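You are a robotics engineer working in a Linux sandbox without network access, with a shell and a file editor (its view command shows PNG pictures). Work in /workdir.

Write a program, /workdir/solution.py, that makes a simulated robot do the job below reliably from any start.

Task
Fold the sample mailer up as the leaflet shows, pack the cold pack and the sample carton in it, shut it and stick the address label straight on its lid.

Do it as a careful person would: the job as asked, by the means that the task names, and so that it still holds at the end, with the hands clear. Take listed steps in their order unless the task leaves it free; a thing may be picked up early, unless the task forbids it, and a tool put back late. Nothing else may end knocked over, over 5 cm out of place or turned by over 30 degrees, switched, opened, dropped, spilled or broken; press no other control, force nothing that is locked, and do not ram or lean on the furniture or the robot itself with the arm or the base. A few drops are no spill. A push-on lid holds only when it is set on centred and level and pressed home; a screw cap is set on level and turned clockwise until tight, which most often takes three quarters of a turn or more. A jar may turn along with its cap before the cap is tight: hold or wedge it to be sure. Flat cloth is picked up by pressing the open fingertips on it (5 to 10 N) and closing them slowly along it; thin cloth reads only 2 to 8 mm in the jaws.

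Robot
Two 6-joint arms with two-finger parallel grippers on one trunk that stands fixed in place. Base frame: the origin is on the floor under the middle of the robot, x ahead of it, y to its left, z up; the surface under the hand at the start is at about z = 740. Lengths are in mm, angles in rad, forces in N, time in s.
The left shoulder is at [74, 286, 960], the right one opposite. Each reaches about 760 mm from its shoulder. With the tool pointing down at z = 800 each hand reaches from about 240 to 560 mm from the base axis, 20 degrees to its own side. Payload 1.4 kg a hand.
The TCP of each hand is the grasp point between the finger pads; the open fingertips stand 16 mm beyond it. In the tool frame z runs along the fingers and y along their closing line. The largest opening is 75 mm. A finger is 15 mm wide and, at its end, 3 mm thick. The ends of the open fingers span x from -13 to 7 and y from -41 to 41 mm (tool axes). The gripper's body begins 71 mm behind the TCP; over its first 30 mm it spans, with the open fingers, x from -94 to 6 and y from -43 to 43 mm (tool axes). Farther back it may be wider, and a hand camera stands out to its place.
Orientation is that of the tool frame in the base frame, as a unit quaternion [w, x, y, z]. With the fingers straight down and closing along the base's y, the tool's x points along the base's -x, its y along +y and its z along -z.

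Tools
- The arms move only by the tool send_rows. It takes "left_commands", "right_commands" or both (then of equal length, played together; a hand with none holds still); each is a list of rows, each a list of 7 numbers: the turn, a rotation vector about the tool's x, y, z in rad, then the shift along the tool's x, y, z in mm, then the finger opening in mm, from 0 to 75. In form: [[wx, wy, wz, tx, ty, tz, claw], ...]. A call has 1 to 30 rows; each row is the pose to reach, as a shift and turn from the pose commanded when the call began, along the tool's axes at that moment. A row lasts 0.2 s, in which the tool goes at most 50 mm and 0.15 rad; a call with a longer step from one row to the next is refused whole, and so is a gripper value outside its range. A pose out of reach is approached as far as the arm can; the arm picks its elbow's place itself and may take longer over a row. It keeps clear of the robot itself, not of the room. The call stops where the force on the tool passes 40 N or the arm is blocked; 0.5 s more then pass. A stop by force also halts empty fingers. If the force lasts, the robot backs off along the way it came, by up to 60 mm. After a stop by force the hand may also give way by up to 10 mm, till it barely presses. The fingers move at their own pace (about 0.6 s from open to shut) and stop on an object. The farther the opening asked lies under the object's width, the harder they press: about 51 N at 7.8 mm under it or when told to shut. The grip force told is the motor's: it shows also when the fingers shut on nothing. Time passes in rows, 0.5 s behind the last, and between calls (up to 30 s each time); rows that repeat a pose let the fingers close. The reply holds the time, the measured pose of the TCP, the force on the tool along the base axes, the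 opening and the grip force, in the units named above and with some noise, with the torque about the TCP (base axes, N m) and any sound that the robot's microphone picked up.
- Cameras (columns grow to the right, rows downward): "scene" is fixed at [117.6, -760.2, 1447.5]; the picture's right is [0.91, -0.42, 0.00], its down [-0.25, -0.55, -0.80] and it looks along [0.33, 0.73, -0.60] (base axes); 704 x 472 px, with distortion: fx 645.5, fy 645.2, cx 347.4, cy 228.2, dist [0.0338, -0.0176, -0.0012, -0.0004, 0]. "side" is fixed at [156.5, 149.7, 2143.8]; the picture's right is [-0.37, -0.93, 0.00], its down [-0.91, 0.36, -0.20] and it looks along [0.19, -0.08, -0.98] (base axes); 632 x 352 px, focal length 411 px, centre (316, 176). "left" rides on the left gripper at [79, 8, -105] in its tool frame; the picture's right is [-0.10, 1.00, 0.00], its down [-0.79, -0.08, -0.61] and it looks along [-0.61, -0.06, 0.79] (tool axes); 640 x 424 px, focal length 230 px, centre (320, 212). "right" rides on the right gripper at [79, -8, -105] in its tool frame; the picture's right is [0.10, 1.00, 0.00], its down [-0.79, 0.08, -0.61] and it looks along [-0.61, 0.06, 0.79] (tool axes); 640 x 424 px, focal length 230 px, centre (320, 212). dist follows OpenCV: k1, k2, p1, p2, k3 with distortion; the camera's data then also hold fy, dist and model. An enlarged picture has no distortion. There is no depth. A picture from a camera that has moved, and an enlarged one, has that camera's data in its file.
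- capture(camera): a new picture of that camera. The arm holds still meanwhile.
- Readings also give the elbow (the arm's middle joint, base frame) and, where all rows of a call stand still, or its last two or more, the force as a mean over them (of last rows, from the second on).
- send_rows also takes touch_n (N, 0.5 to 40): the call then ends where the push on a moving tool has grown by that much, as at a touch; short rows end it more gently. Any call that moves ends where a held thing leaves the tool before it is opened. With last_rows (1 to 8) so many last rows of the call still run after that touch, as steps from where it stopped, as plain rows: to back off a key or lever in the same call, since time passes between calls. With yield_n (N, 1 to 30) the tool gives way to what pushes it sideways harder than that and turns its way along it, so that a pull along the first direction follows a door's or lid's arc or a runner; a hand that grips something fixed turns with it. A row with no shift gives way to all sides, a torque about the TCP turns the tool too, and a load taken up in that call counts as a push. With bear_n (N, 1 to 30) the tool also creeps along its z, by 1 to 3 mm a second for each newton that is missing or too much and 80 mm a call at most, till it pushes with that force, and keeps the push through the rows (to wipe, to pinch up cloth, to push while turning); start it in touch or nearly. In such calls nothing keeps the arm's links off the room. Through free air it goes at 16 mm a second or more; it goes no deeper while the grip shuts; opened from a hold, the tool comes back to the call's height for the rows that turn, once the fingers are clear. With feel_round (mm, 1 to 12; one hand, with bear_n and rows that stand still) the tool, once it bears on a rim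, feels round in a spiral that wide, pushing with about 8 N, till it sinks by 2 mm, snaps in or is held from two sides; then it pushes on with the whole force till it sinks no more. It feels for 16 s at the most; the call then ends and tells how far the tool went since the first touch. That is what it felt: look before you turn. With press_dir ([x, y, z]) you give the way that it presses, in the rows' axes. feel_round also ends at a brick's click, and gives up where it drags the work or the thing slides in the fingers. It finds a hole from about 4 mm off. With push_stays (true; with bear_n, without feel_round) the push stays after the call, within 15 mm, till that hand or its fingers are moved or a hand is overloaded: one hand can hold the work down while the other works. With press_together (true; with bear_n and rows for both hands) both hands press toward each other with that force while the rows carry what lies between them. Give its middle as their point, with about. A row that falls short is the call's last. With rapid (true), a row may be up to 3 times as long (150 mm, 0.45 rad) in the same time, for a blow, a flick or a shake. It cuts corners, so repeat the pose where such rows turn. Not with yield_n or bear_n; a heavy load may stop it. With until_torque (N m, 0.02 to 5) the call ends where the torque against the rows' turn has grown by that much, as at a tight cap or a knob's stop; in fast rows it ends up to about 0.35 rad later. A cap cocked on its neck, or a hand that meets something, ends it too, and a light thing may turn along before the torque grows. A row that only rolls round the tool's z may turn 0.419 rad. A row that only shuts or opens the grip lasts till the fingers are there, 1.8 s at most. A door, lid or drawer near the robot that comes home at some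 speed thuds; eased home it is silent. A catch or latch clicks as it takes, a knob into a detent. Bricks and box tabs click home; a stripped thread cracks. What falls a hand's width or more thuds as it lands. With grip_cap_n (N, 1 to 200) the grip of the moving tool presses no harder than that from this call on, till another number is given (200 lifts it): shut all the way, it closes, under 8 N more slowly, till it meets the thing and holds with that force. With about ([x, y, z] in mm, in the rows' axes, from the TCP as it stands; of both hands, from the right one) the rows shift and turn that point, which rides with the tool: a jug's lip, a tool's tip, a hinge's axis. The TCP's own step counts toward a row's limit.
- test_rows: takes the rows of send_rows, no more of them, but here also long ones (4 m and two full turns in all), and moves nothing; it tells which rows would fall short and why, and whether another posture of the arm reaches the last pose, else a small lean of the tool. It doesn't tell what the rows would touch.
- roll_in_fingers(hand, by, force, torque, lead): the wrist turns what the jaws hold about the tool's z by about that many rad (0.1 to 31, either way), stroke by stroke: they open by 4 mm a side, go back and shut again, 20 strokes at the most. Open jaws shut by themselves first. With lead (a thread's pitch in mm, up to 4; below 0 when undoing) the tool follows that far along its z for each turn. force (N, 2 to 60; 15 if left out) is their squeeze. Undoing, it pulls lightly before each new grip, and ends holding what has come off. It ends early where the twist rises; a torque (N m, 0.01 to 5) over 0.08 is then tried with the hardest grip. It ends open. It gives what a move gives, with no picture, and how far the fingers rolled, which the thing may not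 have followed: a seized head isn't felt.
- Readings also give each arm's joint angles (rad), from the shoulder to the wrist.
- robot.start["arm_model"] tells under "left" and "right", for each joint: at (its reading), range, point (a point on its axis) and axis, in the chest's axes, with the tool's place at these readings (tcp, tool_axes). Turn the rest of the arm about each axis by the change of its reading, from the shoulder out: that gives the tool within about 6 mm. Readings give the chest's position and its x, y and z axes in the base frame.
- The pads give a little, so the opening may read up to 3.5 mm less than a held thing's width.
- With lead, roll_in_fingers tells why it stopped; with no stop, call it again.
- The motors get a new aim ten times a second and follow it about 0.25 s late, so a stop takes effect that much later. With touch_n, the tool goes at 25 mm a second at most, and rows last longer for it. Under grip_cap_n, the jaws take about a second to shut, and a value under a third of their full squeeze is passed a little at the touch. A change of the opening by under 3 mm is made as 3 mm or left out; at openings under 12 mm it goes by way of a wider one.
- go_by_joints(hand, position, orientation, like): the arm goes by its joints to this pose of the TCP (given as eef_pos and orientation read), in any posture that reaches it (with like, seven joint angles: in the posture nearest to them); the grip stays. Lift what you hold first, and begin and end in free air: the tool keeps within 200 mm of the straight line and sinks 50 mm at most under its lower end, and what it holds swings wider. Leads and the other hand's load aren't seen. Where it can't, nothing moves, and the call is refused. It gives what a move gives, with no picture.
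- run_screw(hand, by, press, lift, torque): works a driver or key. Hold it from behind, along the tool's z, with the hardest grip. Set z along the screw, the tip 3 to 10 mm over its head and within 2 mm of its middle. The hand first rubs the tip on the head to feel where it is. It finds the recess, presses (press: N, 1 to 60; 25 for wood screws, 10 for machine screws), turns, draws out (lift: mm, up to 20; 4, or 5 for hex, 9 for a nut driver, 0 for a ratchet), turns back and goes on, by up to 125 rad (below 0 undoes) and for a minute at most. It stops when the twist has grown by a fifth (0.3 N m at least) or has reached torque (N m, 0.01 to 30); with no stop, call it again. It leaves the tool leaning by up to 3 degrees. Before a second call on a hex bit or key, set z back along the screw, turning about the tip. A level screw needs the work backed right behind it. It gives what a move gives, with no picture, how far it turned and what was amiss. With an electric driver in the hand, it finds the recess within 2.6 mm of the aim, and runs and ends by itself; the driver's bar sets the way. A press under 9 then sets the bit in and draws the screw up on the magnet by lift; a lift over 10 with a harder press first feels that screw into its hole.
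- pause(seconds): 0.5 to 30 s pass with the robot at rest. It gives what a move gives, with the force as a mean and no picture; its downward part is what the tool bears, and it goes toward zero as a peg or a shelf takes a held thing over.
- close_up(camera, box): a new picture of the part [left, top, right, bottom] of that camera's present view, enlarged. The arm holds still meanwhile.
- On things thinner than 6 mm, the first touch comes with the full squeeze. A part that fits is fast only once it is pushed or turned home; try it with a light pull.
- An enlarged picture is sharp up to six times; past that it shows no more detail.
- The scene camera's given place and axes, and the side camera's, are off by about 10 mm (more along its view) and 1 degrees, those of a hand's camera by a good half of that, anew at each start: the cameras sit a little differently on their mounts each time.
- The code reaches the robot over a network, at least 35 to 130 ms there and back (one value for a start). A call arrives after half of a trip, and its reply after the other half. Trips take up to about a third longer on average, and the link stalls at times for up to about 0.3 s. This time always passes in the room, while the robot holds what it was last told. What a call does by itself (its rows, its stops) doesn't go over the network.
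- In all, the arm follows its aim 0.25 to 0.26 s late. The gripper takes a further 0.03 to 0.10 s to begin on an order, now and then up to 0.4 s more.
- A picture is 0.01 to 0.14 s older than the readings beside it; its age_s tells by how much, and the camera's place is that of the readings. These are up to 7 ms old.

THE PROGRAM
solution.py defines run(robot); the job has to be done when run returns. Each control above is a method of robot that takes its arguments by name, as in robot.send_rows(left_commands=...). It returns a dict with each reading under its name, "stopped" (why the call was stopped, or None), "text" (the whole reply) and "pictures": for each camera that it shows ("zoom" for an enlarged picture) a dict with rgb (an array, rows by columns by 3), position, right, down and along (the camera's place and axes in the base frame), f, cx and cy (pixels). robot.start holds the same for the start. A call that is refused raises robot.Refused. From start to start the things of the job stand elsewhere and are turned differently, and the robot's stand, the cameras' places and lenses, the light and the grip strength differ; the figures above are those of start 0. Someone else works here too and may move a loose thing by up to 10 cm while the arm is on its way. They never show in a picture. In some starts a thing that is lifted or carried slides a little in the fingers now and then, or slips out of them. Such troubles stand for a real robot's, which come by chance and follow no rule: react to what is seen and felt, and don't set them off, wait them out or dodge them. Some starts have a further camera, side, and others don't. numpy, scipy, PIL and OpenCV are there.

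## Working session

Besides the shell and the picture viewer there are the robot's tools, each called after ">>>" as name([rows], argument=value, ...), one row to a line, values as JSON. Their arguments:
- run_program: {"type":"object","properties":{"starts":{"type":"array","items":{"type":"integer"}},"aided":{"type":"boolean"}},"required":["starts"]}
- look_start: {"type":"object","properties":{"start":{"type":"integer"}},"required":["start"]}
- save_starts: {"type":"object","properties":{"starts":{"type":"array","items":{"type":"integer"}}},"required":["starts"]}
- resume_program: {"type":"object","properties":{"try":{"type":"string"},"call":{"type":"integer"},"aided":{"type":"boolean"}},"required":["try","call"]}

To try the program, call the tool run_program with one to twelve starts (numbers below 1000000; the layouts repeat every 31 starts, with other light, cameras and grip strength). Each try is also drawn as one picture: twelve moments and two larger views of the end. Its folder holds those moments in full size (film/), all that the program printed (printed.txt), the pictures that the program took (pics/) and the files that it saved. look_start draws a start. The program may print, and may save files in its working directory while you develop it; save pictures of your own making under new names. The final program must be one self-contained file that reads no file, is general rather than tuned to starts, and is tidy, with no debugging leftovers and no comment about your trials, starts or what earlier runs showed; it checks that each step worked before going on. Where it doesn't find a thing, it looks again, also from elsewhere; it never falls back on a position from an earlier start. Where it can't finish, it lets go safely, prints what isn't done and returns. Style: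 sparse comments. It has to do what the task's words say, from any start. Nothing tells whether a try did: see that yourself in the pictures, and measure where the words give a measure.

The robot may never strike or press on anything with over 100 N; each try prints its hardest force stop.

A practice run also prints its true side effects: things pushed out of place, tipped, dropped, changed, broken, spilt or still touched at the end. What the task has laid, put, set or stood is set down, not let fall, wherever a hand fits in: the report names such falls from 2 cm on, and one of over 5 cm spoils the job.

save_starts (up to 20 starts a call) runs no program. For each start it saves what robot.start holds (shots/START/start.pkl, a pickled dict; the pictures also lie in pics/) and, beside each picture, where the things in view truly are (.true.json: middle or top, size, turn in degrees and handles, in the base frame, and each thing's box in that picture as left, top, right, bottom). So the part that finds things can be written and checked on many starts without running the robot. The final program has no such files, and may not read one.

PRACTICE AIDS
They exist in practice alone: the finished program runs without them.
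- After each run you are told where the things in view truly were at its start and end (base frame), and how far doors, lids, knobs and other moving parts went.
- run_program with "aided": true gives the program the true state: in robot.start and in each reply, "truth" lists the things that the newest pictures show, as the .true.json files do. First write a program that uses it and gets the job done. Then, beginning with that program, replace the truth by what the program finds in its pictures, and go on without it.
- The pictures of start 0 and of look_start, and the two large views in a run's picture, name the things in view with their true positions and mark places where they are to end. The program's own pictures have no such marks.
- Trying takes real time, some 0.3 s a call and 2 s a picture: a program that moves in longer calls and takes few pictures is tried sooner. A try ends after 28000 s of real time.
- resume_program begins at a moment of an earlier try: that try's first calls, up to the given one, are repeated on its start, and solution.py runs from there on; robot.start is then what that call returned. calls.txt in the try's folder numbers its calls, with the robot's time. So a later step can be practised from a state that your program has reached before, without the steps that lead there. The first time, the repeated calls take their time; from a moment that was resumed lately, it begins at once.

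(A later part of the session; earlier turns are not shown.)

```bash
cd /workdir && cat src/i_fold.py
```

```text
# ---------------------------------------------------------------- folding

LIFTED = "left back ear"
FLOOR_HOLD = tool((-58, -25, CARD), 20, 40, -30)


def ear_grip(front=0.0, back=0.0):
    """The left hand's grip on the back ear, with the creases before it at these angles."""
    return hinged(-59, front) @ frame(LIFTED, {LIFTED: 32, "back": back}) @ tool((-99, 92, CARD / 2), -5, 90, 90)


def lift_ear(b):
    """Walks the ear up by its edge, so that a finger fits under it."""
    def edge(angle, out, up=0):
        return raised(tool(spot(LIFTED, {LIFTED: angle}, -140.4 - out, 84, 0), 0, 8, 90), up)

    def inward(angle):
        return 6 * frame(LIFTED, {LIFTED: angle})[:3, 0]

    down = -2.5 * UP
    b.approach("left", 0, edge(0, 16, 50), to(edge(0, 16, 15), 20), to(edge(0, 16, -1), 5), to(force=down))
    b.do("left", [to(edge(0, 2, -1), 4, down + (2.5, 0, 0)), to(force=down + (4.5, 0, 0)), to(force=inward(0) + down / 2, hold=1),
                  to(force=inward(0)), *[to(edge(k, 2), 3, inward(k)) for k in (9, 18, 27, 36, 45)],
                  to(edge(45, 8), 8), to(edge(45, 22), 10), to(edge(22, 28, 20), 20)], braced=True)
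    b.bent(LIFTED, 32)


@insisting("the back ear could not be gripped", 4)
def take_ear(b):
    lift_ear(b)
    lift_ear(b)
    b.look(["left"], LIFTED)
    if b.angles[LIFTED] < 8:
        return False
    grip = ear_grip()
    wide = shift(*12 * grip[:3, 1] * np.sign(grip[2, 1])) @ grip
    b.approach("left", 34, shift(-62, 0, 25) @ wide, to(shift(-58, 0, 0) @ wide, 10), to(wide, 8))
    b.do("left", [to(grip, 4, claw=0, hold=3)])
    if b.pinches("left"):
        b.angles[LIFTED] = 32
        return True
    b.let_go("left", 34, 60)
    b.look(["left"], LIFTED)
    return False


@insisting("the front wall does not stay up")
def crease_front(b):
    """Holds the front wall down and swings the rest of the blank up about its crease."""
    def lifted(k):
        return ear_grip(front=k), rx(k), (b.moment("front", k) + 40 * np.cos(np.radians(k))) / 151 * UP

    b.hold("right", tool((-20, -88, CARD), 30, 32, -30), 12)
    b.sweep("left", [[lifted(k) for k in ks] for ks in ((10, 20, 30), (40, 50, 60), (70, 78))], 12)
    b.bent("front", 78)
    b.do("left", [to(ear_grip(front=k), 15) for k in (68, 58, 48, 38)])
    held = b.goal("right")
    b.do("right", b.eased("right") + [to(hinged(-59, -15) @ backed(held, 20), 8), to(raised(backed(held, 60), 30), 20)])
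    b.do("left", [to(ear_grip(front=k), 12) for k in (28, 18, 8, 0)])
    b.look(["right"], "front")
    return b.angles["front"] > 22


@insisting("the back wall does not lift")
def lever_back(b):
    """Levers the back wall up by its ear, so that a finger fits under it."""
    def levered(k):
        return ear_grip(back=k), rx(k), 0.8 * b.moment("back", k) / 34 * UP

    b.hold("right", FLOOR_HOLD, 18)
    if not b.pinches("left"):
        take_ear(b)
    b.sweep("left", [[levered(15), levered(30)], [levered(44)]], 3)
    b.bent("back", 44)
    rest = ear_grip(back=b.angles["back"])
    b.do("left", [to(rest, 4), to(claw=24, hold=2), to(backed(rest, 50), 10)], braced=True)
    b.angles[LIFTED] = 17
    b.look(["left"], "back", LIFTED)
    return b.angles["back"] > 10


def back_push(b, angle, drag=None):
    """The stage of a sweep that has the back wall at this angle."""
    y, slope = np.interp(angle, (55, 114), (122, 118)), np.interp(angle, (35, 48, 90, 114, 158), (24, 19, 19, 25, 37))
    drag = np.interp(angle, (45, 80, 124, 140, 158), (0, 0.3, 0.35, 0.3, 0.15)) if drag is None else drag
    force = (b.moment("back", angle) + 35 * np.cos(np.radians(angle)) + 56 * max(0, angle - 135)) / (y - 59)
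    return against("back" if y < 122 else "lid", {"back": angle}, -66, y, 5, 90 - slope, 90), rx(angle), force * vec(0, -drag, 1)


def behind_back(b, angle):
    return shift(0, 15, 0) @ back_push(b, angle - 4)[0]


def release_back(b, angle):
    """Lets the back wall spring back from this angle."""
    b.bent("back", angle + 2)
    clear = behind_back(b, b.angles["back"] - 6)
    easing = [back_push(b, k, 0.2) for k in np.arange(angle - 13, b.angles["back"], -14)]
    b.do("left", [to(T, 10, R @ push) for T, R, push in easing]
         + [to(clear, 8), to(shift(-120, 0, 0) @ clear, 20), to(shift(-140, 0, 60) @ clear, 30)], braced=True)
    b.lift_off("right", 70)
    b.look(HANDS, "back", "lid", "left back ear", "right back ear")


@insisting("the back wall does not come up")
def raise_back(b):
    """Slips a finger under the back wall and bends that over until the lid nears the holding hand."""
    def under(x, z):
        return tool((x, 122, z), 5, 63, 90)

    if not b.rig.arms["right"].force.any():
        b.hold("right", FLOOR_HOLD, 18)
    b.approach("left", 0, under(-175, 30), to(under(-150, 4), 10), to(under(-115, 4), 8))
    b.do("left", [to(under(-85, 4), 6, (1, 0, 0.3)), to(under(-64, 7), 5, (1.5, 0, 1))])
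    b.sweep("left", [[back_push(b, k) for k in ks] for ks in ((35,), (45, 55), (68, 80), (92, 104), (114,), (114,))])
    release_back(b, 114)
    return b.angles["back"] > 42


@insisting("the mailer could not be taken by its ear")
def draw_away(b):
    """Slides the mailer by its back ear to where the hands have room in front of it."""
    if not b.off_next_site():
        b.next_site()
        return True
    grip = frame(LIFTED, {LIFTED: 24, "back": b.angles["back"]}) @ tool((-108, 90, CARD / 2), -25, 90, 90)
    b.approach("left", 34, backed(grip, 60), to(grip, 8, hold=1))
    b.do("left", [to(claw=0, hold=4)])
    held = b.pinches("left")
    if held:
        b.move_on("left", 0)
    b.let_go("left", 34, 60)
    b.look(HANDS, LIFTED)
    return held


@insisting("the back wall does not stay up")
def crease_back(b):
    """Bends the back wall on, with the mailer held beside the lid's way."""
    rest = min(75, b.angles["back"])
    start = behind_back(b, rest)
    b.hold("right", tool((-184, 0, CARD), 45, 18, 45), 28)
    b.approach("left", 0, shift(-120, 0, 0) @ start, to(start, 12))
    b.sweep("left", [[back_push(b, k) for k in ks] for ks in ((rest + 5, (rest + 90) / 2, 85), (100, 112), (124, 134), (143, 150), (154,), (158,), (158,))])
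    release_back(b, 156)
    return b.angles["back"] > 72


def front_grip(angle):
    return hinged(-59, 90 - angle) @ tool((-52, -59, 26), 0, 36)


@insisting("the front wall could not be gripped")
def take_front(b):
    """Grips the front wall, stands it upright and holds the mailer down by it."""
    around = pose(front_grip(68)[:3, :3], spot("front", b.angles, -52, -88, CARD))
    around = around @ shift(0, -18 * np.sign(around[1, 1]), 0)
    b.approach("left", 38, backed(around, 80), to(backed(around, 40), 15), to(around, 8))
    b.do("left", [to(front_grip(68), 4, -4 * UP, claw=0, hold=4)])
    if b.pinches("left"):
        b.do("left", [to(front_grip(91), 4, -6 * UP, hold=2)])
        b.angles["front"] = 90
        return True
    b.let_go("left", 38)
    b.look(["left"], "front")
    return False


def raise_walls(b):
    b.hold("right", tool((-40, 80, CARD), 15, 38), 18)
    b.look(["left"])
    take_ear(b)
    b.lift_off("right")
    b.move_on("left", 0)
    crease_front(b)
    lever_back(b)
    raise_back(b)
    draw_away(b)
    crease_back(b)
    take_front(b)
    b.look(["right"], "front")


@insisting("an ear does not stay in")
def fold_ear(b, hand, wall):
    """Bends an ear so far over that it springs back to a right angle."""
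    ear, model = f"{hand} {wall} ear", f"left {wall} ear"
    end = 172 if wall == "back" else 164

    def pushed(k, share=1.0):
        angles = {**b.angles, model: k}
        if wall == "back":
            y, attitude = np.interp(k, (90, 140), (72, 66)), (np.interp(k, (0, 90, 165), (0, 30, 45)), 55, 75)
        else:
            y, attitude = -76, (np.interp(k, (0, 90, 165), (-10, 15, 6)), 45, 85)
        return against(model, angles, -127, y, *attitude), frame(model, angles)[:3, :3], share * b.moment(ear, k) / 42 * vec(0.2, 0, 1)

    start = pushed(min(0, b.angles[ear]) - 22)[0]
    b.approach(hand, 0, raised(backed(start, 60), 30), to(backed(start, 40), 20), to(start, 10))
    b.sweep(hand, [[pushed(k) for k in ks] for ks in ((0, 20, 40), (60, 80, 100), (120, 140), (155, end))], 8)
    back = [pushed(*stage) for stage in ((145, 0.4), (120, 0.2), (95, 0), (70, 0))]
    b.do(hand, [to(T, 12, R @ push) for T, R, push in back] + [to(raised(backed(back[-1][0], 50), 30), 20)], braced=True)
    b.bent(ear, end - 8)
    b.look([hand], ear, wall)
    return b.angles[ear] > 78


@insisting("the back wall leans out too far")
def right_back(b):
    """Pushes the back wall upright again."""
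    start, clear = behind_back(b, min(74, b.angles["back"])), behind_back(b, 70)
    b.approach("right", 0, shift(-120, 0, 0) @ start, to(start, 12))
    b.sweep("right", [[back_push(b, k) for k in ks] for ks in ((80, 88), (96,), (96,))])
    b.do("right", [to(back_push(b, 86)[0], 3), to(clear, 6), to(shift(-120, 0, 0) @ clear, 15)], braced=True)
    b.look(["right"], "back")
    return b.angles["back"] > 70


def pinch_ears(b, middle):
    """Takes both right ears in one grip and draws them down, which stands the back wall upright."""
    def grip(z, y=0):
        return tool((-85, middle + y, z), 0, 0, 90, 35)

    b.approach("right", 34, backed(grip(18), 110), to(backed(grip(18), 50), 15), to(grip(14), 6))
    b.do("right", [to(grip(5), 3), to(force=-4 * UP, hold=1)])
    floor, rise = b.tip("right")[2, 3], max(0, 87.5 - b.angles["back"])
    b.do("right", [to(grip(floor), 3), to(grip(floor + rise, rise / 4), 3, hold=1)])
    b.rig.settle("right", 0.7)
    b.do("right", [to(claw=0, hold=12)], grip_cap_n=5)
    b.do("right", [to(grip(floor), 2, -7 * UP, hold=1), to(force=-11 * UP, hold=1)])
    b.do("right", [to(force=-11 * UP, hold=5)], grip_cap_n=200)
    b.angles["back"] = 88


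def join_ears(b):
    """Hands the mailer over to the right hand, which then keeps both walls up by their ears."""
    middle = 11
    for _ in range(5):
        if not b.pinches("left"):
            take_front(b)
            b.look(["right"], "right front ear", "right back ear")
        for wall in ("back", "front"):
            if b.angles[f"right {wall} ear"] < 72:
                fold_ear(b, "right", wall)
        if b.angles["back"] < 75:
            right_back(b)
        held = b.goal("left")
        b.do("left", [to(hinged(-59, 2 - np.degrees(np.arctan(held[2, 1] / held[1, 1]))) @ held, 3, -10 * UP)])
        with contextlib.suppress(Miss):
            pinch_ears(b, middle)
            b.look([])
            if b.pinches("right") and b.angles["back"] > 83:
                b.let_go("left")
                b.look(["left"], "front")
                if min(b.angles["front"], b.angles["back"]) > 80:
                    return
            middle += 3 if b.angles["back"] < b.angles["front"] else -3
            b.let_go("right", 34, 110)
            b.look(["right"], "front", "right back ear", "right front ear")
    raise Trouble("the right ears could not be gripped together")


def fold_ears(b):
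    b.move_on("left")
    join_ears(b)
    b.move_on("right")
    fold_ear(b, "left", "back")
    fold_ear(b, "left", "front")


def wall_grip(z, gap=9.4, tilt=0):
    """The hand astride a side wall, its outer finger on the outer face."""
    return tool((gap / 2 - 89.8, -12, z), 0, tilt, 90, 19)


def seat_tabs(b, hand):
    """Draws the inner wall down in a light grip until its tabs click into the floor."""
    for _ in range(4):
        b.do(hand, [to(claw=0, hold=7)], grip_cap_n=7)
        b.do(hand, [to(wall_grip(12), 2, -12 * UP, hold=1), to(wall_grip(6), 2, -14 * UP, hold=2)])
        if "click" in b.rig.heard:
            break
        b.do(hand, [to(force=-3 * UP), to(claw=17, hold=3), to(wall_grip(22), 4, hold=1)], grip_cap_n=200)
        b.do(hand, [to(claw=0, hold=5)])
    b.do(hand, [to(force=-10 * UP, claw=0, hold=4)], grip_cap_n=200)
    return "click" in b.rig.heard


@insisting("a side wall does not lock")
def roll_side(b, hand):
    """Raises the outer wall, rolls the inner one in over the ears and keeps hold of both."""
    outer, top, inner = (f"{hand} {part}" for part in ("outer", "top", "inner"))

    def pushed(up, over, tilt, gap=0, s=25, pull=0.0):
        angles = {"left outer": up, "left top": over / 2, "left inner": over / 2}
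        place = ("left inner", angles, -158.1 - s, -12)
        T = against(*place, 0, tilt, 90, 19) if up + over < 190 else tool(spot(*place, 0), 0, tilt, 90, 19)
        force = max(b.moment(top, over / 2) / (s + 3), b.moment(outer, up) / (s + 3 + 63 * np.cos(np.radians(over))) if over < 30 else 0)
        return shift(*-gap / 2 * T[:3, 1] * np.sign(T[0, 1])) @ T, frame("left inner", angles)[:3, :3], force * vec(-pull, 0, 1)

    holder, under = other(hand), tool((-195, -12, 6), 0, 46, 90, 19)
    held = b.goal(holder)
    b.travel(hand, b.place(hand, shift(-40, 0, 45) @ under), 0)
    b.do(holder, [to(force=-4 * UP), to(about((-88, 0, 0), ry(-8)) @ held, 5, hold=1)])
    b.do(hand, [to(shift(-38, 0, 0) @ under, 12), to(under, 8)], free=True)
    b.do(holder, [to(held, 5), to(force=-12 * UP, hold=1)])
    b.angles[outer] = 6
    b.look([], outer)
    b.sweep(hand, [[pushed(20, 3, 46, s=40), pushed(35, 6, 45, s=40), pushed(50, 14, 45, s=30)], [pushed(65, 24, 44), pushed(80, 40, 40)]], 8)
    T, R, push = pushed(80, 40, 40, 44)
    b.do(hand, [to(between(b.goal(hand), T, i / 4), 8, R @ push, claw=11 * i) for i in (1, 2, 3, 4)])
    b.sweep(hand, [[pushed(88, 62, 34, 44, pull=0.2), pushed(90, 90, 26, 44, pull=0.3)], [pushed(90, 110, 20, 44, 28, 0.2), pushed(90, 128, 14, 44, 32)]], 7)
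    b.do(hand, [to(wall_grip(28, 44, 6), 4, -3 * UP), to(wall_grip(18, 44), 4, -2 * UP, hold=1)])
    b.rig.heard = ""
    for _ in range(3):
        if b.do(hand, [to(wall_grip(18, gap), 3, claw=gap) for gap in (36, 28, 20) if gap < b.gap(hand)] + [to(wall_grip(18), 3, claw=0, hold=4)]):
            break
    b.angles.update({outer: 90, top: 86, inner: 94, f"{hand} front ear": 90, f"{hand} back ear": 90})
    if seat_tabs(b, hand):
        return True
    b.let_go(hand, 44, 100)
    b.angles.update({outer: 40, top: 40, inner: 40})
    b.look([hand], outer, top, inner)
    return False


def roll_sides(b):
    roll_side(b, "left")
    b.let_go("right", 24, 110)
    b.look(["right"], "right front ear", "right back ear")
    b.move_on("left")
    roll_side(b, "right")
    b.let_go("right")
    b.move_on("left")
    b.let_go("left")
    b.look(HANDS, "lid")
    for hand in HANDS:
        b.hold(hand, tool((-82.5, -2, 67), 0, 0, 0, 12), 25)
        b.lift_off(hand)
        b.lookout(hand)
    b.look(HANDS, "lid", "left outer", "right outer")
    if min(b.angles[wall] for wall in ("front", "back", "left outer", "right outer")) < 80:
        raise Trouble("the walls have sprung open")
```

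```bash
cd /workdir && cat src/j_pack.py src/k_shut.py src/l_label.py src/m_run.py; cat dev/build.py; cat dev/lg.sh
```

```text
# ---------------------------------------------------------------- packing

def sight_near(b, camera, name, near):
    view = b.rig.zoom(camera, tf(near, 1.9 * corners_of(name)))
    return view and sighting(view, name, near)


def holds(b, name):
    return abs(b.gap("left") - THINGS[name][2] + 1) < 5


def pick(b, name):
    """Takes a thing by its long sides; tells whether that has worked."""
    find(b, name)
    easy, T = grasp(b, b.things[name], b.solids("left", name))
    if easy < 0:
        slide(b, name, free_spot(b, name))
        return False
    b.travel("left", raised(T @ GRIP, 40), 75)
    b.rig.settle("left")
    seen = sight_near(b, "left", name, T)
    if seen is None or np.linalg.norm((seen - T)[:3, 3]) > 15:
        return False
    T = T @ flat(*(inv(T) @ seen)[:2, 3], wrap(yaw_of(inv(T) @ seen), 180), 0)
    b.rig.follow("left", [to(T @ GRIP, 8, hold=1)], free=True)
    b.rig.settle("left")
    b.rig.follow("left", [to(claw=0, hold=7)], grip_cap_n=8)
    if holds(b, name):
        b.rig.follow("left", [to(raised(T @ GRIP, 12), 6)], free=True)
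        del b.room.blocks[name]
        return True
    b.rig.follow("left", [to(claw=75, hold=3), to(raised(T @ GRIP, 50), 12)])
    return False


def berth(name, packed):
    """Where in the mailer a thing is to lie: along its depth, beside what is in it or else on top of that."""
    _, length, width, height = THINGS[name]
    for x in (30, -33, -42, 42):
        place = flat(x, 2, 90, CARD + height)
        if Block(place, (length / 2, width / 2), 0).beside(packed).min(initial=99) > 6:
            return place
    return flat(np.clip(packed[:, 0].mean(), -30, 30), 2, 90, packed[:, 2].max() + height)


def lying_inside(b, name, place):
    """Points round the thing's top, in the mailer's frame, if it lies in there as low as the place; else None."""
    b.look(["left"])
    b.travel("left", b.M @ tool((9, -25, 135), 0), 75)
    seen = sight_near(b, "left", name, b.M @ shift(0, 0, place[2, 3]))
    if seen is None:
        return None
    note(b, name, seen)
    del b.room.blocks[name]
    top = corners_of(name)[1::2]
    rim = tf(inv(b.M) @ seen, edge_points([top])[0])
    return rim if abs(rim[:, 0]).max() < 83 and abs(rim[:, 1]).max() < 63 else None


def pack(b, name, packed):
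    """Lays a thing in the mailer, against the back wall; gives the points round its top."""
    place = berth(name, packed)

    def over(y, z):
        return shift(0, y, z) @ place @ GRIP

    for _ in range(5):
        if not pick(b, name):
            continue
        if b.carry("left", b.M @ shift(0, -4, 96 - place[2, 3]) @ place @ GRIP, tf(inv(GRIP), corners_of(name))) and holds(b, name):
            if b.do("left", [to(over(0, 24), 10)], free=True):
                b.rig.settle("left")
                b.do("left", [to(over(0, 0), 4), to(force=-3 * UP), to(over(5, 0), 3, -2 * UP, hold=1), to()])
            b.do("left", [to(claw=THINGS[name][2] + 5, hold=3), to(over(2, 34), 8), to(over(-12, 94), 20)], grip_cap_n=200)
        rim = lying_inside(b, name, place)
        if rim is not None:
            return rim
    raise Trouble(f"the {name} could not be packed")


def pack_goods(b):
    packed = np.zeros((0, 3))
    for name in GOODS:
        packed = np.vstack([packed, pack(b, name, packed)])


# ---------------------------------------------------------------- shutting the lid

@insisting("the lid could not be gripped")
def hold_lid(b):
    grip = frame("lid", b.angles) @ inv(frame("lid", {"back": 90})) @ tool((-62, 59, 122), 0, 70)
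    b.approach("right", 40, backed(grip, 95), to(grip, 12, hold=1))
    b.do("right", [to(claw=0, hold=4)])
    held = b.pinches("right")
    if not held:
        b.let_go("right", 40, 95)
    b.look(["left"], "lid")
    return held


def flap_leg(b, crease, angle):
    """The leg that brings a flap of the lid to this angle with one finger, the other one behind the lid."""
    model = crease.replace("right", "left")
    angles, gap = {**b.angles, model: angle}, np.interp(angle, (80, 115, 140, 172), (75, 52, 38, 8))
    x, y, tilt = (-48, 278.8, 64) if crease == "tuck" else (-118.7, 174, 70)
    T = tool(spot(model, angles, x, y, 0), np.interp(angle, (40, 140), (20, 0)), tilt)
    T = T @ shift(0, gap / 2 + np.interp(angle, (0, 60, 120), (7, 3, 0)), 0)
    return to(T, 9, frame(model, angles)[:3, 2] * b.moment(crease, angle) / 42 * np.interp(angle, (115, 140), (1, 0)), claw=gap)


FLAP_STAGES = (0, 20, 40, 60, 70, 80, 90, 102, 115, 128, 140, 156)


def fold_flap(b, hand, crease, end):
    """Bends a flap toward the lid and keeps both between the fingers."""
    start = flap_leg(b, crease, min(-28, b.angles[crease] - 20))[0]
    b.approach(hand, 75, backed(start, 50), to(start, 15))
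    b.do(hand, [flap_leg(b, crease, k) for k in FLAP_STAGES if k < end - 5], braced=True)
    T, _, push, claw, _ = flap_leg(b, crease, end)
    b.do(hand, [to(T, 5, push, claw if end < 170 else 0, hold=4)])
    b.angles[crease] = end


def release_flap(b, hand, crease):
    """Lets the flap spring back slowly, so that it keeps its set."""
    end, rest = b.angles[crease], 0.557 * b.angles[crease]
    legs = [flap_leg(b, crease, k) for k in FLAP_STAGES[::-1] if rest - 30 < k < end - 5]
    b.do(hand, [to(T, 6, claw=claw, hold=1) for T, _, _, claw, _ in legs] + [to(backed(legs[-1][0], 55), 20)])
    b.angles[crease] = rest


@insisting("the lid's flaps do not stay in")
def fold_flaps(b):
    """Folds the wings square. The tuck flap is left wider, for its spring is what keeps the lid shut."""
    hold_lid(b)
    if b.angles["tuck"] < 52:
        fold_flap(b, "left", "tuck", 122)
        release_flap(b, "left", "tuck")
        b.look(["left"], "tuck", "lid")
    fold_flap(b, "left", "left wing", 163)
    b.let_go("right", 40, 95)
    b.look(["right"], "lid")
    fold_flap(b, "right", "right wing", 172)
    for hand in ("right", "left"):
        release_flap(b, hand, hand + " wing")
    b.look(HANDS, "lid", "tuck", "left wing", "right wing")
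    return min(b.angles["left wing"], b.angles["right wing"]) > 82 and b.angles["tuck"] > 50


@insisting("the lid does not shut")
def shut_lid(b):
    """Lowers the lid with its tuck flap pinched inward, so that this passes behind the front wall."""
    def normal(angle):
        return frame("lid", {"back": 90, "lid": angle})[:3, 2]

    def on_lid(angle, radius, gap, force, lean=0):
        T = tool(spot("lid", {"back": 90, "lid": angle}, -22, 122.2 + radius, 0), 0, 14, 0, lean)
        return to(T @ shift(0, -gap / 2, 0), 7, force * normal(angle), claw=gap)

    def astride(angle, tuck, force, more=0):
        angles = {"back": 90, "lid": angle, "tuck": tuck}
        span = spot("lid", angles, -22, 200, 0) - spot("tuck", angles, -22, 271, 0)
        return on_lid(angle, 77.8, min(75, np.linalg.norm(span) + more), force, np.degrees(np.arctan2(span[2], span[1])))

    def touch():
        _, y, z = tf(b.tip("left"), (0, b.gap("left") / 2, 0))
        return np.degrees(np.arctan2(59 - y, z - 65.5)), np.hypot(59 - y, z - 65.5)

    b.hold("right", tool((-86, -25, 66), 0, 45, 90), 12)
    start = on_lid(min(0, b.angles["lid"]) - 8, 100, 75, 0)[0]
    b.approach("left", 75, backed(start, 50), to(start, 12))
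    b.do("left", [on_lid(k, 100, 75, force) for k, force in ((0, 1), *((k, 2.5) for k in range(10, 71, 10)), (55, 1), (35, 0))], braced=True)
    rest = min(80, b.angles["tuck"])
    over = astride(42, rest, 0, 16)
    b.do("left", [to(backed(over[0], 25), 12, claw=over[3]), over], free=True)
    b.rig.settle("left")
    b.do("left", [astride(48, rest, 0.6, 8)], braced=True)
    b.do("left", [astride(48, k, 0.3) for k in (80, 95, 110, 122)] + [astride(48, 122, 0.3, -5)[:4] + (3,)], braced=True, grip_cap_n=10)
    (angle, radius), grip = touch(), b.tip("left")
    b.do("left", [to(about((0, 59, 64.5), rx(k - angle)) @ grip, 6, 4 * (k - 40) / radius * normal(k)) for k in np.linspace(angle, 70, 4)], braced=True)
    (angle, radius), lean = touch(), np.degrees(np.arcsin(b.tip("left")[2, 1]))
    b.do("left", [on_lid(angle, radius, b.gap("left") + 8, 2.2, lean - 8), on_lid(angle + 1, radius, 52, 2.6, 12), on_lid(angle + 3, radius, 70, 3, 4)], braced=True, grip_cap_n=200)
    b.do("left", [on_lid(83, radius, 75, 5, 2), on_lid(90, radius, 75, 6), to(force=-10 * UP, hold=2)], braced=True)
    b.angles.update({"lid": 88, "tuck": 90, "left wing": 90, "right wing": 90})
    for hand in HANDS:
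        b.lift_off(hand)
    b.lookout("right")
    b.hold("left", tool((-22, -42, 66), 0, 14), 22)
    b.lift_off("left")
    b.look(HANDS, "lid")
    return b.angles["lid"] > 85


# ---------------------------------------------------------------- the label

LABEL_PLACE = shift(15, 0, 65.5)


def label_grip(heading):
    """The right hand's pose in the frame of the label that it holds by the near edge."""
    return tool((0, -13, 0), heading, 90, -90)


def peeling(heading, slope):
    """The right hand's pose for taking the label, in the frame of the label on its feeder."""
    return shift(0, -8, 0) @ pose(rx(-slope)) @ tool((0, 0, 0), heading, 90, -90)


def tilted_label(slope, height=0):
    """The label's pose in the mailer's frame, with its far edge over its place on the lid."""
    return raised(LABEL_PLACE, height) @ about((0, 22, 0), rx(-slope))


def plan_label(b, M):
    """How easily the label goes from its feeder to the lid at M, the grip's heading and the slopes at both ends."""
    solids, options = [BEAM, TABLETOP] + mailer_solids(M, b.angles), []
    for heading in range(80, 161, 10):
        taking = best((ease("right", [backed(b.things[LABEL] @ peeling(heading, slope), d) for d in (0, 50)], solids, hull(40, 48))
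                       - abs(slope - 30) / 200, slope) for slope in range(15, 51, 5))
        laying = best((ease("right", [shift(*M[:3, :3] @ (0, 0, z)) @ M @ shift(x, 0, 0) @ tilted_label(slope) @ label_grip(heading)
                                      for x, z in ((0, 30), (0, 0), (0, -6))], solids, hull(12, 48)) - abs(slope - 31) / 200, slope) for slope in (28, 31, 34))
        options.append((min(taking[0], laying[0]) - abs(heading - 115) / 500, heading, taking[1], laying[1]))
    return best(options)


def turn_mailer(b):
    """Turns the shut mailer counterclockwise by a push on the front of its left wall."""
    start = tool((-108, -42, 35), 0, 35)
    b.approach("left", 0, raised(backed(start, 30), 20), to(start, 10))
    b.do("left", [to(shift(55, 4, 0) @ start, 5, (2, 0, 0), hold=1), to(start, 12), to(raised(backed(start, 30), 40), 20)])
    b.M = b.M @ about((20, 20, 0), rz(20))
    b.look(HANDS)


def peel_label(b, heading, slope):
    """Takes the label off its feeder by the free edge."""
    T = b.things[LABEL]
    b.travel("right", backed(T @ peeling(heading, slope), 45), 40)
    b.rig.settle("right")
    seen = sight_near(b, "right", LABEL, T)
    if seen is not None and apart(seen, T)[0] < 15:
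        note(b, LABEL, seen)
    T = b.things[LABEL]
    b.rig.follow("right", [to(T @ peeling(heading, slope), 8, hold=1)], free=True)
    b.rig.settle("right", 0.6)
    b.rig.follow("right", [to(claw=20, hold=1), to(claw=0, hold=6)], grip_cap_n=10)
    b.rig.follow("right", [to(T @ shift(0, -back, up) @ peeling(heading, slope), step) for back, up, step in ((3, 8, 3), (10, 25, 5), (20, 50, 8))])


def label_seen(b, expected):
    """The label's pose in the frame of the one expected, as the left hand's camera sees it, else None."""
    for headings in ((15, 30, 0, 45), (-30, -15, -45)):
        b.lookout("left", headings)
        seen = sight_near(b, "left", LABEL, expected)
        if seen is not None:
            return flat(*(inv(expected) @ seen)[:2, 3], wrap(yaw_of(inv(expected) @ seen), 180), 0)
    return None


def pinning(b, point):
    """The left hand's pose with its open fingertips on the lid, to the left and right of a point."""
    poses = [tool(point, 0, 0, roll, lean) for roll in (90, -90) for lean in (0, -10, -20, -30)]
    solids = b.solids("left")
    return best((ease("left", [b.M @ T, b.M @ raised(T, 40)], solids, hull(44, 40)) - k / 200, T) for k, T in enumerate(poses))[1]


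@insisting("the label did not come onto the lid")
def lay_label(b):
    find(b, LABEL)
    _, heading, taking, laying = plan_label(b, b.M)
    peel_label(b, heading, taking)
    grip = label_grip(heading)
    if not b.carry("right", b.M @ tilted_label(laying, 30) @ grip, tf(inv(grip), corners_of(LABEL))):
        return False
    b.rig.follow("right", [to(b.M @ tilted_label(laying, 10) @ grip, 8, hold=1)], free=True)
    b.rig.settle("right")
    off = label_seen(b, b.rig.tip("right") @ inv(grip))
    if off is None:
        b.rig.follow("right", [to(b.M @ tilted_label(laying, 50) @ grip, 12, claw=40)], grip_cap_n=200)
        return False
    touching = b.M @ tilted_label(laying) @ inv(off) @ grip
    b.rig.follow("right", [to(raised(touching, 7), 3, hold=1)])
    b.rig.settle("right")
    b.rig.follow("right", [to(touching, 2), to(force=-UP, hold=1)])
    opened, away = shift(*6 * tilted_label(laying)[:3, 2] @ b.M[:3, :3].T) @ touching, -b.M[:3, 1]
    lowered = shift(*5 * away - 11 * UP) @ opened
    b.rig.follow("right", [to(opened, 3, claw=12, hold=3), to(lowered, 2, -UP, hold=2)], grip_cap_n=200)
    pin = pinning(b, tf(LABEL_PLACE, (0, 12, 1)))
    b.approach("left", 44, raised(pin, 40), to(raised(pin, 8), 8))
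    b.rig.settle("left")
    b.do("left", [to(pin, 2), to(force=-4 * UP, hold=1), to(force=-8 * UP, hold=2)])
    b.rig.follow("right", [to(shift(*30 * away) @ lowered, 2, hold=1), to(shift(*36 * away + 40 * UP) @ lowered, 8)])
    b.lift_off("left", 40)
    return True


def stick_label(b):
    for _ in range(3):
        if plan_label(b, b.M)[0] < 0.4:
            turn_mailer(b)
    lay_label(b)
    b.travel("right", park("right"))
    for y, claw in ((0, 0), (-12, 64), (12, 64)):
        T = pinning(b, tf(LABEL_PLACE, (0, y, 0)))
        b.do("left", [to(raised(T, 25), 15, claw=claw, hold=3), to(raised(T, 8), 8), to(T, 3), to(force=-8 * UP, hold=2)])
        b.lift_off("left", 25)
    b.look(["left"])
    off = label_seen(b, b.M @ LABEL_PLACE)
    if off is None or abs(yaw_of(off)) > 6:
        raise Trouble("the label does not lie straight on the lid")


# ---------------------------------------------------------------- the job

STEPS = [
    ("finding the things", survey_room),
    ("choosing where to work", choose_sites),
    ("laying the blank out", place_blank),
    ("raising the front and back walls", raise_walls),
    ("folding the ears in", fold_ears),
    ("rolling the side walls in", roll_sides),
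    ("packing", pack_goods),
    ("folding the lid's flaps", fold_flaps),
    ("shutting the lid", shut_lid),
    ("sticking the label on", stick_label),
]


def withdraw(b):
    """Lets go of what the hands hold and takes them clear."""
    for hand in HANDS:
        if b.rig.arms[hand].force.any() or b.pinches(hand):
            b.let_go(hand, 40, 60)
    for hand in HANDS:
        b.travel(hand, park(hand), 75)


def run(robot):
    b, todo = Bench(robot), list(STEPS)
    try:
        while todo:
            todo[0][1](b)
            todo.pop(0)
    except (Trouble, robot.Refused) as trouble:
        print(f"Stopped: {trouble}. Not done: {'; '.join(name for name, _ in todo)}.")
    try:
        withdraw(b)
    except (Trouble, robot.Refused) as trouble:
        print(f"The hands are not parked: {trouble}.")
import sys,glob,base64,zlib
# build.py                      -> the plain program
# build.py dev [flags] [ck.pkl] [extra.py] -> with the development overlay
s=''.join(open(f).read() for f in sorted(glob.glob('/workdir/src/?_*.py')))
if len(sys.argv)>1:
    a=sys.argv[2:];ck=[x for x in a if x.endswith('.pkl')];ex=[x for x in a if x.endswith('.py')]
    s=s.replace("if step(*args):","if logged(step, args):")
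    s=s.replace("agreed = misfit <","print('misfit %.2f sights'%misfit,len(self.sights));agreed = misfit <")
    s+='\nFLAGS=%r\n'%dict((x+'=1').split('=')[:2] for x in a if x not in ck+ex)
    s+='STATE=%r\n'%(base64.b64encode(zlib.compress(open(ck[0],'rb').read())).decode() if ck else None)
    s+=open('/workdir/dev/harness.py').read()+''.join(open(x).read() for x in ex)
compile(s,'solution.py','exec');open('/workdir/solution.py','w').write(s)
#!/bin/bash
# lg.sh RUN [from-pattern] [m]   (m: with moves)
f=/workdir/runs/$1/log.txt
sed -n "/${2:-=====}/,\$p" $f | grep -v -E '^\s+(File|~|\^)|^    [a-zA-Z~^]|^!! look|^Traceback' | { [ -z "$3" ] && grep -v -E '^   m[0-9]' || cat; } | sed -E 's/ (LFE|LBE|RFE|RBE|LO|RO|LT|LI|RT|RI|FW|BW)(8[7-9]|9[0-3])\b//g; s/  +/ /g; s/\[ /[/g; s/ le ri sc si//; s/ [0-9.]+s$//; s/ \| off$//' | cut -c1-170
```

```bash
cd /workdir && cat dev/harness.py; cat dev/ed.py dev/ld.py dev/x2.py; ls dev runs | tail -120
```

```text
# ---- development harness
from scipy.optimize import least_squares
import pickle,base64,zlib,time,sys,io,traceback
np.set_printoptions(precision=1,suppress=True,linewidth=200)
T0=time.time();_print=print;LOGF=open('log.txt','w');NOTES=[]
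def print(*a): _print(*a,file=LOGF,flush=True)
def flag(*a): print('!!',*a);NOTES.append('[%d] '%ROBOT.n+' '.join(map(str,a)))
class Counted:
    def __init__(s,robot,n=0): s._r=robot;s.n=n;s.start=robot.start;s.Refused=robot.Refused;s.truth={};s.last={};s.pics=0
    def shot(s,tag):
        s.n+=1;r=s._r.capture(camera='scene');cv2.imwrite(f'{tag}{s.n:03d}.jpg',r['pictures']['scene']['rgb'][:,:,::-1],[1,92])
    def __getattr__(s,k):
        def f(**a):
            s.n+=1;r=getattr(s._r,k)(**a)
            if k in('capture','close_up'):
                s.pics+=1;s.last={t['name'].replace('sample mailer ',''):t for t in r.get('truth') or []};s.truth.update(s.last);RECENT.update(s.last)
            elif k!='pause': RECENT.clear()
            if r.get('stopped'):
                flag('stop in',stack(),str(r['stopped'])[:110]);s.shot('stop')
            x=[l for l in r['text'].split('\n') if not l.startswith(('left_','right_','chest','t:','left joints','right joints','stopped','stops so far','heard: nothing')) and 'f, cx and cy' not in l and l]
            if x and k in('send_rows','pause','go_by_joints'):
                print('  [%d]'%s.n,stack(1),str(x)[:260],r.get('heard',''))
                if 'reach' in str(x) or 'leant' in str(x): NOTES.append('[%d] %s %s'%(s.n,stack(1),str(x).replace('out of reach, approached as far as the arm can','')[:130]))
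            return r
        return f
RECENT={}
def stack(n=2):
    f=sys._getframe();L=[]
    while f:
        if f.f_code.co_name not in('stack','f','follow','do','hold','approach','let_go','carry','travel','lift_off','sweep','repeated','<genexpr>','send','logged','look','fit_mailer','g','sighting','sight_near'): L.append(f.f_code.co_name)
        f=f.f_back
    return '<'.join(L[:n])
class Pk(pickle.Pickler):
    def persistent_id(s,o):
        if isinstance(o,Counted): return 'robot'
        if isinstance(o,type) and o.__name__ in globals() and globals()[o.__name__] is o: return 'cls:'+o.__name__
def checkpoint(name,b):
    with open(f'ck_{name}.pkl','wb') as f: Pk(f).dump((ROBOT.n,name,b))
    print('CK',name,'call',ROBOT.n,'pics',ROBOT.pics,'%.0fs'%(time.time()-T0))
LONG={'front wall':'front','back wall':'back','lid':'lid','tuck flap':'tuck'}
for _h in HANDS: LONG.update({_h+' front ear':_h+' front ear',_h+' back ear':_h+' back ear',_h+' outer wall':_h+' outer',_h+' wall top':_h+' top',_h+' inner wall':_h+' inner',_h+' lid wing':_h+' wing'})
def short(c): return {'front':'FW','back':'BW','lid':'LID','tuck':'TK'}.get(c) or ''.join(w[0].upper() for w in c.split())
def true_state(t):
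    A={LONG[k]:v['now'] for k,v in t.items() if k in LONG};m=t.get('sample mailer')
    if m is None: return None,A
    P=[vec(0,0,0)];Q=[vec(*m['centre'])]
    for k,v in t.items():
        p=LONG.get(k,'')
        if p.endswith('outer'): P.append(vec(PANELS[p][1][0],0,0));Q.append(v['pivot'])
        if p in('front','back'): P.append(vec(0,PANELS[p][1][1],0));Q.append(v['pivot'])
        if p.endswith('inner') and p.replace('inner','outer') in A and p.replace('inner','top') in A: P.append(spot(p,A,PANELS[p][1][0],0));Q.append(v['pivot'])
    P,Q=np.array(P,float),np.array(Q,float)
    x=least_squares(lambda x:np.r_[(tf(flat(*x),P)-Q)[:,:2].ravel(),wrap(x[2]-m['yaw'])],[*m['centre'][:2],m['yaw']]).x
    return flat(*x),A
def fmt(T): return '(%.0f %.0f %.1f)'%(*T[:2,3],yaw_of(T))
def fmt1(T): return '(%.1f %.1f %.1f)'%(*T[:2,3],yaw_of(T))
def angs(A): return ' '.join(f'{short(c)}{A[c]:.0f}' for c in CREASES if c in A and abs(A[c])>1.5)
def wh(b,h,tag=''): print(' ',tag,h,'goal',b.goal(h)[:3,3],'is',b.tip(h)[:3,3],'F',b.axes(h).T@b.rig.reply[h+'_wrist_force'],'gap',b.rig.arms[h].gap)
def snap(b,tag='',cam='scene',room=60):
    v=b.rig.zoom(cam,np.vstack([mailer_points(b.M,b.angles)+d for d in room*np.vstack([np.eye(3),-np.eye(3)[:2]])]))
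    if v: cv2.imwrite(f's{ROBOT.n:03d}_{tag}.jpg',v.rgb[:,:,::-1],[1,92])
    M,A=true_state(RECENT);print('  snap',tag,ROBOT.n,fmt1(inv(b.M)@b.off@M) if M is not None else '',angs(A))
def logged(step,args):
    b=args[0]
    if isinstance(b,Rehearsal): return step(*args)
    name=step.__name__+''.join('_'+a.split()[0] for a in args[1:] if isinstance(a,str))
    if 'hold' not in name: print('>',name,ROBOT.n)
    try: ok=step(*args)
    except Miss as e: flag('miss',name,e);raise
    if not ok: flag('failed',name,'gaps',b.gap('left'),b.gap('right'),angs(b.angles))
    return ok
_fit=fit_mailer
def fit_mailer(views,M0,A0,loose,far=False):
    t=time.time();M,A,share=_fit(views,M0,A0,loose,far);TM,TA=true_state(RECENT);b=BENCH
    if TM is not None: TM=b.off@TM
    if 'keep' in FLAGS:
        V=[dict(v.__dict__,rgb=cv2.imencode('.png',v.rgb)[1]) for v in views];pickle.dump((V,M0,A0,loose,far,TM,TA,stack(),M,A,share),open(f'look{ROBOT.n:03d}.pkl','wb'))
    bad={c:A[c]-TA[c] for c in TA if abs(A[c]-TA[c])>(5 if c in loose or c in('front','back','lid') else 12)};D=inv(TM)@M if TM is not None else np.eye(4)
    print('  look',ROBOT.n,stack(1),''.join(v.name[:2]+' ' for v in views)+'share %.2f'%share,'moved',fmt1(inv(M0)@M),'err',fmt1(D) if TM is not None else '?','|',angs(TA or A),'| off',' '.join(f'{short(c)}{d:+.0f}' for c,d in bad.items()),'%.1fs'%(time.time()-t))
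    if bad or np.linalg.norm(D[:2,3])>3.5 or abs(yaw_of(D))>2 or share<=.52:
        if 'quiet' not in FLAGS: flag('look',stack(1),'%.2f'%share,fmt1(D),' '.join(f'{short(c)}{d:+.0f}' for c,d in bad.items()))
    if 'truth' in FLAGS: return M if TM is None else TM,{**A0,**TA},1
    return M,A,share
_calibrate=calibrate
def calibrate(b,count):
    ok=_calibrate(b,count);M=true_state(RECENT)[0]
    if ok and M is not None: b.off=b.M@inv(M)
    print('calibrated',ok,fmt(b.M),'vs true',fmt1(inv(M)@b.M) if M is not None else '');return ok
_sighting=sighting
def sighting(view,name,near=None):
    T=_sighting(view,name,near);t=ROBOT.last.get(name)
    if view.name in HANDS and stack(1)!='<listcomp>':
        o='  sight %d %s %s '%(ROBOT.n,stack(1),name)+(fmt(T) if T is not None else 'none')
        if t:
            X=BENCH.off@flat(*t['centre'][:2],t['yaw']);o+=' true %s z%.0f tilt %s'%(fmt(X),t['centre'][2],t.get('tilt'))
        print(o)
    return T
def traced(name,after=None):
    f=globals()[name]
    def g(b,*a):
        if isinstance(b,Rehearsal): return f(b,*a)
        print('>',name,ROBOT.n,*[x for x in a if isinstance(x,(str,int))]);r=f(b,*a)
        if after: print('  ',after(b,*a))
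        return r
    globals()[name]=g
traced('push_blank',lambda b:'%s true %s'%(fmt(b.M),ROBOT.last.get('sample mailer',{}).get('centre')))
traced('slide',lambda b,n,m:'%s by %s now %s'%(n,m[:2,3],fmt(b.things[n])))
for _n in('fold_flap','release_flap','peel_label','turn_mailer','seat_tabs'): traced(_n,lambda b,*a:'gaps %s %s'%(b.gap('left'),b.gap('right')))
def run(robot):
    global ROBOT,BENCH
    ROBOT=Counted(robot);k0=0
    if STATE:
        class U(pickle.Unpickler):
            def persistent_load(s,p): return ROBOT if p=='robot' else globals()[p[4:]]
        ROBOT.n,k0,b=U(io.BytesIO(zlib.decompress(base64.b64decode(STATE)))).load()
    else: b=Bench(ROBOT);b.off=np.eye(4)
    BENCH=b;end='done';b.__dict__.setdefault('watching',set())
    for a in b.rig.arms.values(): a.__dict__.setdefault('astray',False)
    try:
        if 'experiment' in globals(): return experiment(b)
        for k,(name,step) in enumerate(STEPS):
            if k0<=k<int(FLAGS.get('stop',99)):
                print('=====',k,name);step(b)
                for v in b.rig.lenses.values(): v.rgb=None
                if k==0: print('leaflet',fmt(b.room.blocks['leaflet'].place@shift(-150,0,0)),'edge',fmt(b.room.edge))
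                if k==1: print('sites',*map(fmt,b.sites))
                checkpoint(k+1,b)
        if 'stop' not in FLAGS: withdraw(b)
    except Exception as e:
        end='ENDED in %d %s: %r'%(k if 'k' in locals() else -1,name if 'k' in locals() else '',e);print(traceback.format_exc())
        if not isinstance(e,Trouble): end+=traceback.format_exc()[-500:]
    finally:
        print(end);_print('\n'.join(NOTES[-12:]));_print(end,'calls',ROBOT.n,'pics',ROBOT.pics,'%.0fs'%(time.time()-T0))
_do=Bench.do
def do(b,hand,legs,*a,**k):
    r=_do(b,hand,legs,*a,**k)
    if not isinstance(b,Rehearsal) and any(x and x in FLAGS.get('trace','').split(',') for x in stack(3).split('<')):
        n=ROBOT.n;v=b.rig.zoom(FLAGS.get('cam','scene'),np.vstack([mailer_points(b.M,b.angles)+d for d in 20*np.vstack([np.eye(3),-np.eye(3)[:2]])]))
        if v: cv2.imwrite(f't{n:03d}.jpg',v.rgb[:,:,::-1],[1,92])
        M,A=true_state(RECENT);arm=b.rig.arms[hand]
        print('   %d %s'%(n,hand[0]),b.goal(hand)[:3,3].round().astype(int),'lag',(b.goal(hand)-b.tip(hand))[:3,3].round().astype(int),'F',b.axes(hand).T@arm.force,'g%.0f'%arm.gap,fmt(inv(b.M)@b.off@M) if M is not None else '',angs(A))
    return r
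Bench.do=do
_follow=Rig.follow
def follow(rig,hand,legs,*a,**k):
    r=_follow(rig,hand,legs,*a,**k);b=BENCH;arm=rig.arms[hand]
    if b.M is not None:
        g=b.goal(hand);t=b.tip(hand);q=arm.command;m=np.minimum(q-LOW,HIGH-q)
        print('   m%d %s %s'%(ROBOT.n,stack(1),hand[0]),g[:3,3].round().astype(int),'lag',(g-t)[:3,3].round().astype(int),'F',(b.axes(hand).T@arm.force).round().astype(int),'g%.0f'%arm.gap,'dq',(1000*(q-arm.q)).round().astype(int),'J%d:%.2f'%(m.argmin()+1,m.min()) if m.min()<.1 else '')
    return r
Rig.follow=follow
def sub(p,*pairs):
    p=p if p[0]=='/' else '/workdir/src/'+p;s=open(p).read()
    for a,b in pairs:
        if isinstance(a,tuple): i=s.index(a[0]);j=s.index(a[1],i) if a[1] else len(s);s=s[:i]+b+s[j:]
        else:
            assert a in s,(p,a);s=s.replace(a,b)
    open(p,'w').write(s)
import sys,pickle,glob,time;sys.path.insert(0,'/workdir/dev')
from opt import *
def load(p):
    class U(pickle.Unpickler):
        def persistent_load(s,p): return None if p=='robot' else globals()[p[4:]]
    return U(open(p,'rb')).load()[2]
def residuals(b):
    sv=b.survey
    for view,place,CM,w,ends in sv.sights:
        arm=b.rig.arms.get(view.name)
        cam=arm.base@forward(view.name,view.q+arm.offsets+FLEX*gravity(view.name,view.q)-LASH*view.sense)@arm.mount if arm else b.rig.mounts[view.name]@view.told
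        E=inv(cam@CM)@flat(*sv.places[place]);r=np.r_[rotvec(E[:3,:3]),E[:3,3]]
        print(view.name,place,np.degrees(r[:3]),r[3:],'w %.1f'%np.linalg.norm(w@r),None if ends is None else (view.pixels(tf(inv(arm.mount),finger_ends(view.gap)))-ends).ravel())
    print((sv.unknowns/sv.spread))
if __name__=='__main__': residuals(load(sys.argv[1]))

def ears(b,tag):
    o=''
    for cam in ('side',):
        v=b.rig.zoom(cam,tf(b.M,[(-110,-70,30),(-60,70,30)]))
        if v: cv2.imwrite(f't{ROBOT.n:03d}.jpg',v.rgb[:,:,::-1],[1,92])
        A=true_state(RECENT)[1];o+=' '.join(f'{short(c)}{A[c]:.1f}' for c in ('front','back','left front ear','left back ear','left outer') if c in A)
    print('  E',ROBOT.n,tag,o)
def experiment(b):
    global TRACE
    ears(b,'start');ROBOT.pause(seconds=20);ears(b,'20 s')
    held=b.goal('right')
    def tilt():
        b.do('right',[to(force=-4*UP),to(about((-88,0,0),ry(-8))@held,5,hold=1)]);ears(b,'tilted')
        b.do('right',[to(held,5),to(force=-12*UP,hold=1)]);ears(b,'down')
    tilt()
    b.angles['left back ear']=75
    fold_ear(b,'left','back');ears(b,'refolded back');ROBOT.pause(seconds=20);ears(b,'20 s');tilt()
    d=Bench.do
    def split(b,hand,legs,*a,**k):
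        for leg in legs:
            r=d(b,hand,[leg],*a,**k);ears(b,'leg %s'%b.goal(hand)[:3,3].round())
        return r
    Bench.do=split
    fold_ear(b,'left','front');Bench.do=d
    ears(b,'refolded front');tilt()
t_pose.py
t_push.py
t_rect.py
t_sight.py
t_sites.py
t_tab.py
t_things.py
tri.py
vis0.py
x1.py
x2.py

runs:
003_start0
004_start16
005_start16
006_start16
007_start16
008_start16
009_start16
010_start16
011_start16
012_start16
013_start16
014_start16
015_start16
016_start16
017_start16
018_start22
018_start25
018_start5
018_start7
019_start16
020_start16
021_start16
022_start16
023_start16
024_start16
025_start16
026_start16
027_start16
028_start16
029_start16
030_start16
031_start16
032_start16
033_start16
034_start16
035_start16
036_start16
037_start16
038_start16
039_start16
040_start16
041_start16
042_start16
043_start16
044_start16
045_start16
046_start16
047_start16
048_start16
049_start16
050_start16
051_start16
052_start16
053_start16
054_start16
055_start16
056_start16
057_start16
058_start16
059_start16
060_start16
061_start16
062_start16
063_start16
064_start16
065_start16
066_start16
067_start16
068_start16
069_start16
070_start16
071_start16
072_start16
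073_start16
074_start16
075_start16
076_start16
077_start16
078_start16
079_start16
080_start16
081_start16
082_start16
083_start0
083_start12
083_start20
083_start27
083_start3
083_start8
084_start27
085_start0
085_start12
085_start20
085_start27
085_start3
085_start8
086_start0
086_start1
086_start11
086_start12
086_start20
086_start23
086_start27
086_start3
086_start5
086_start8
087_start27
```

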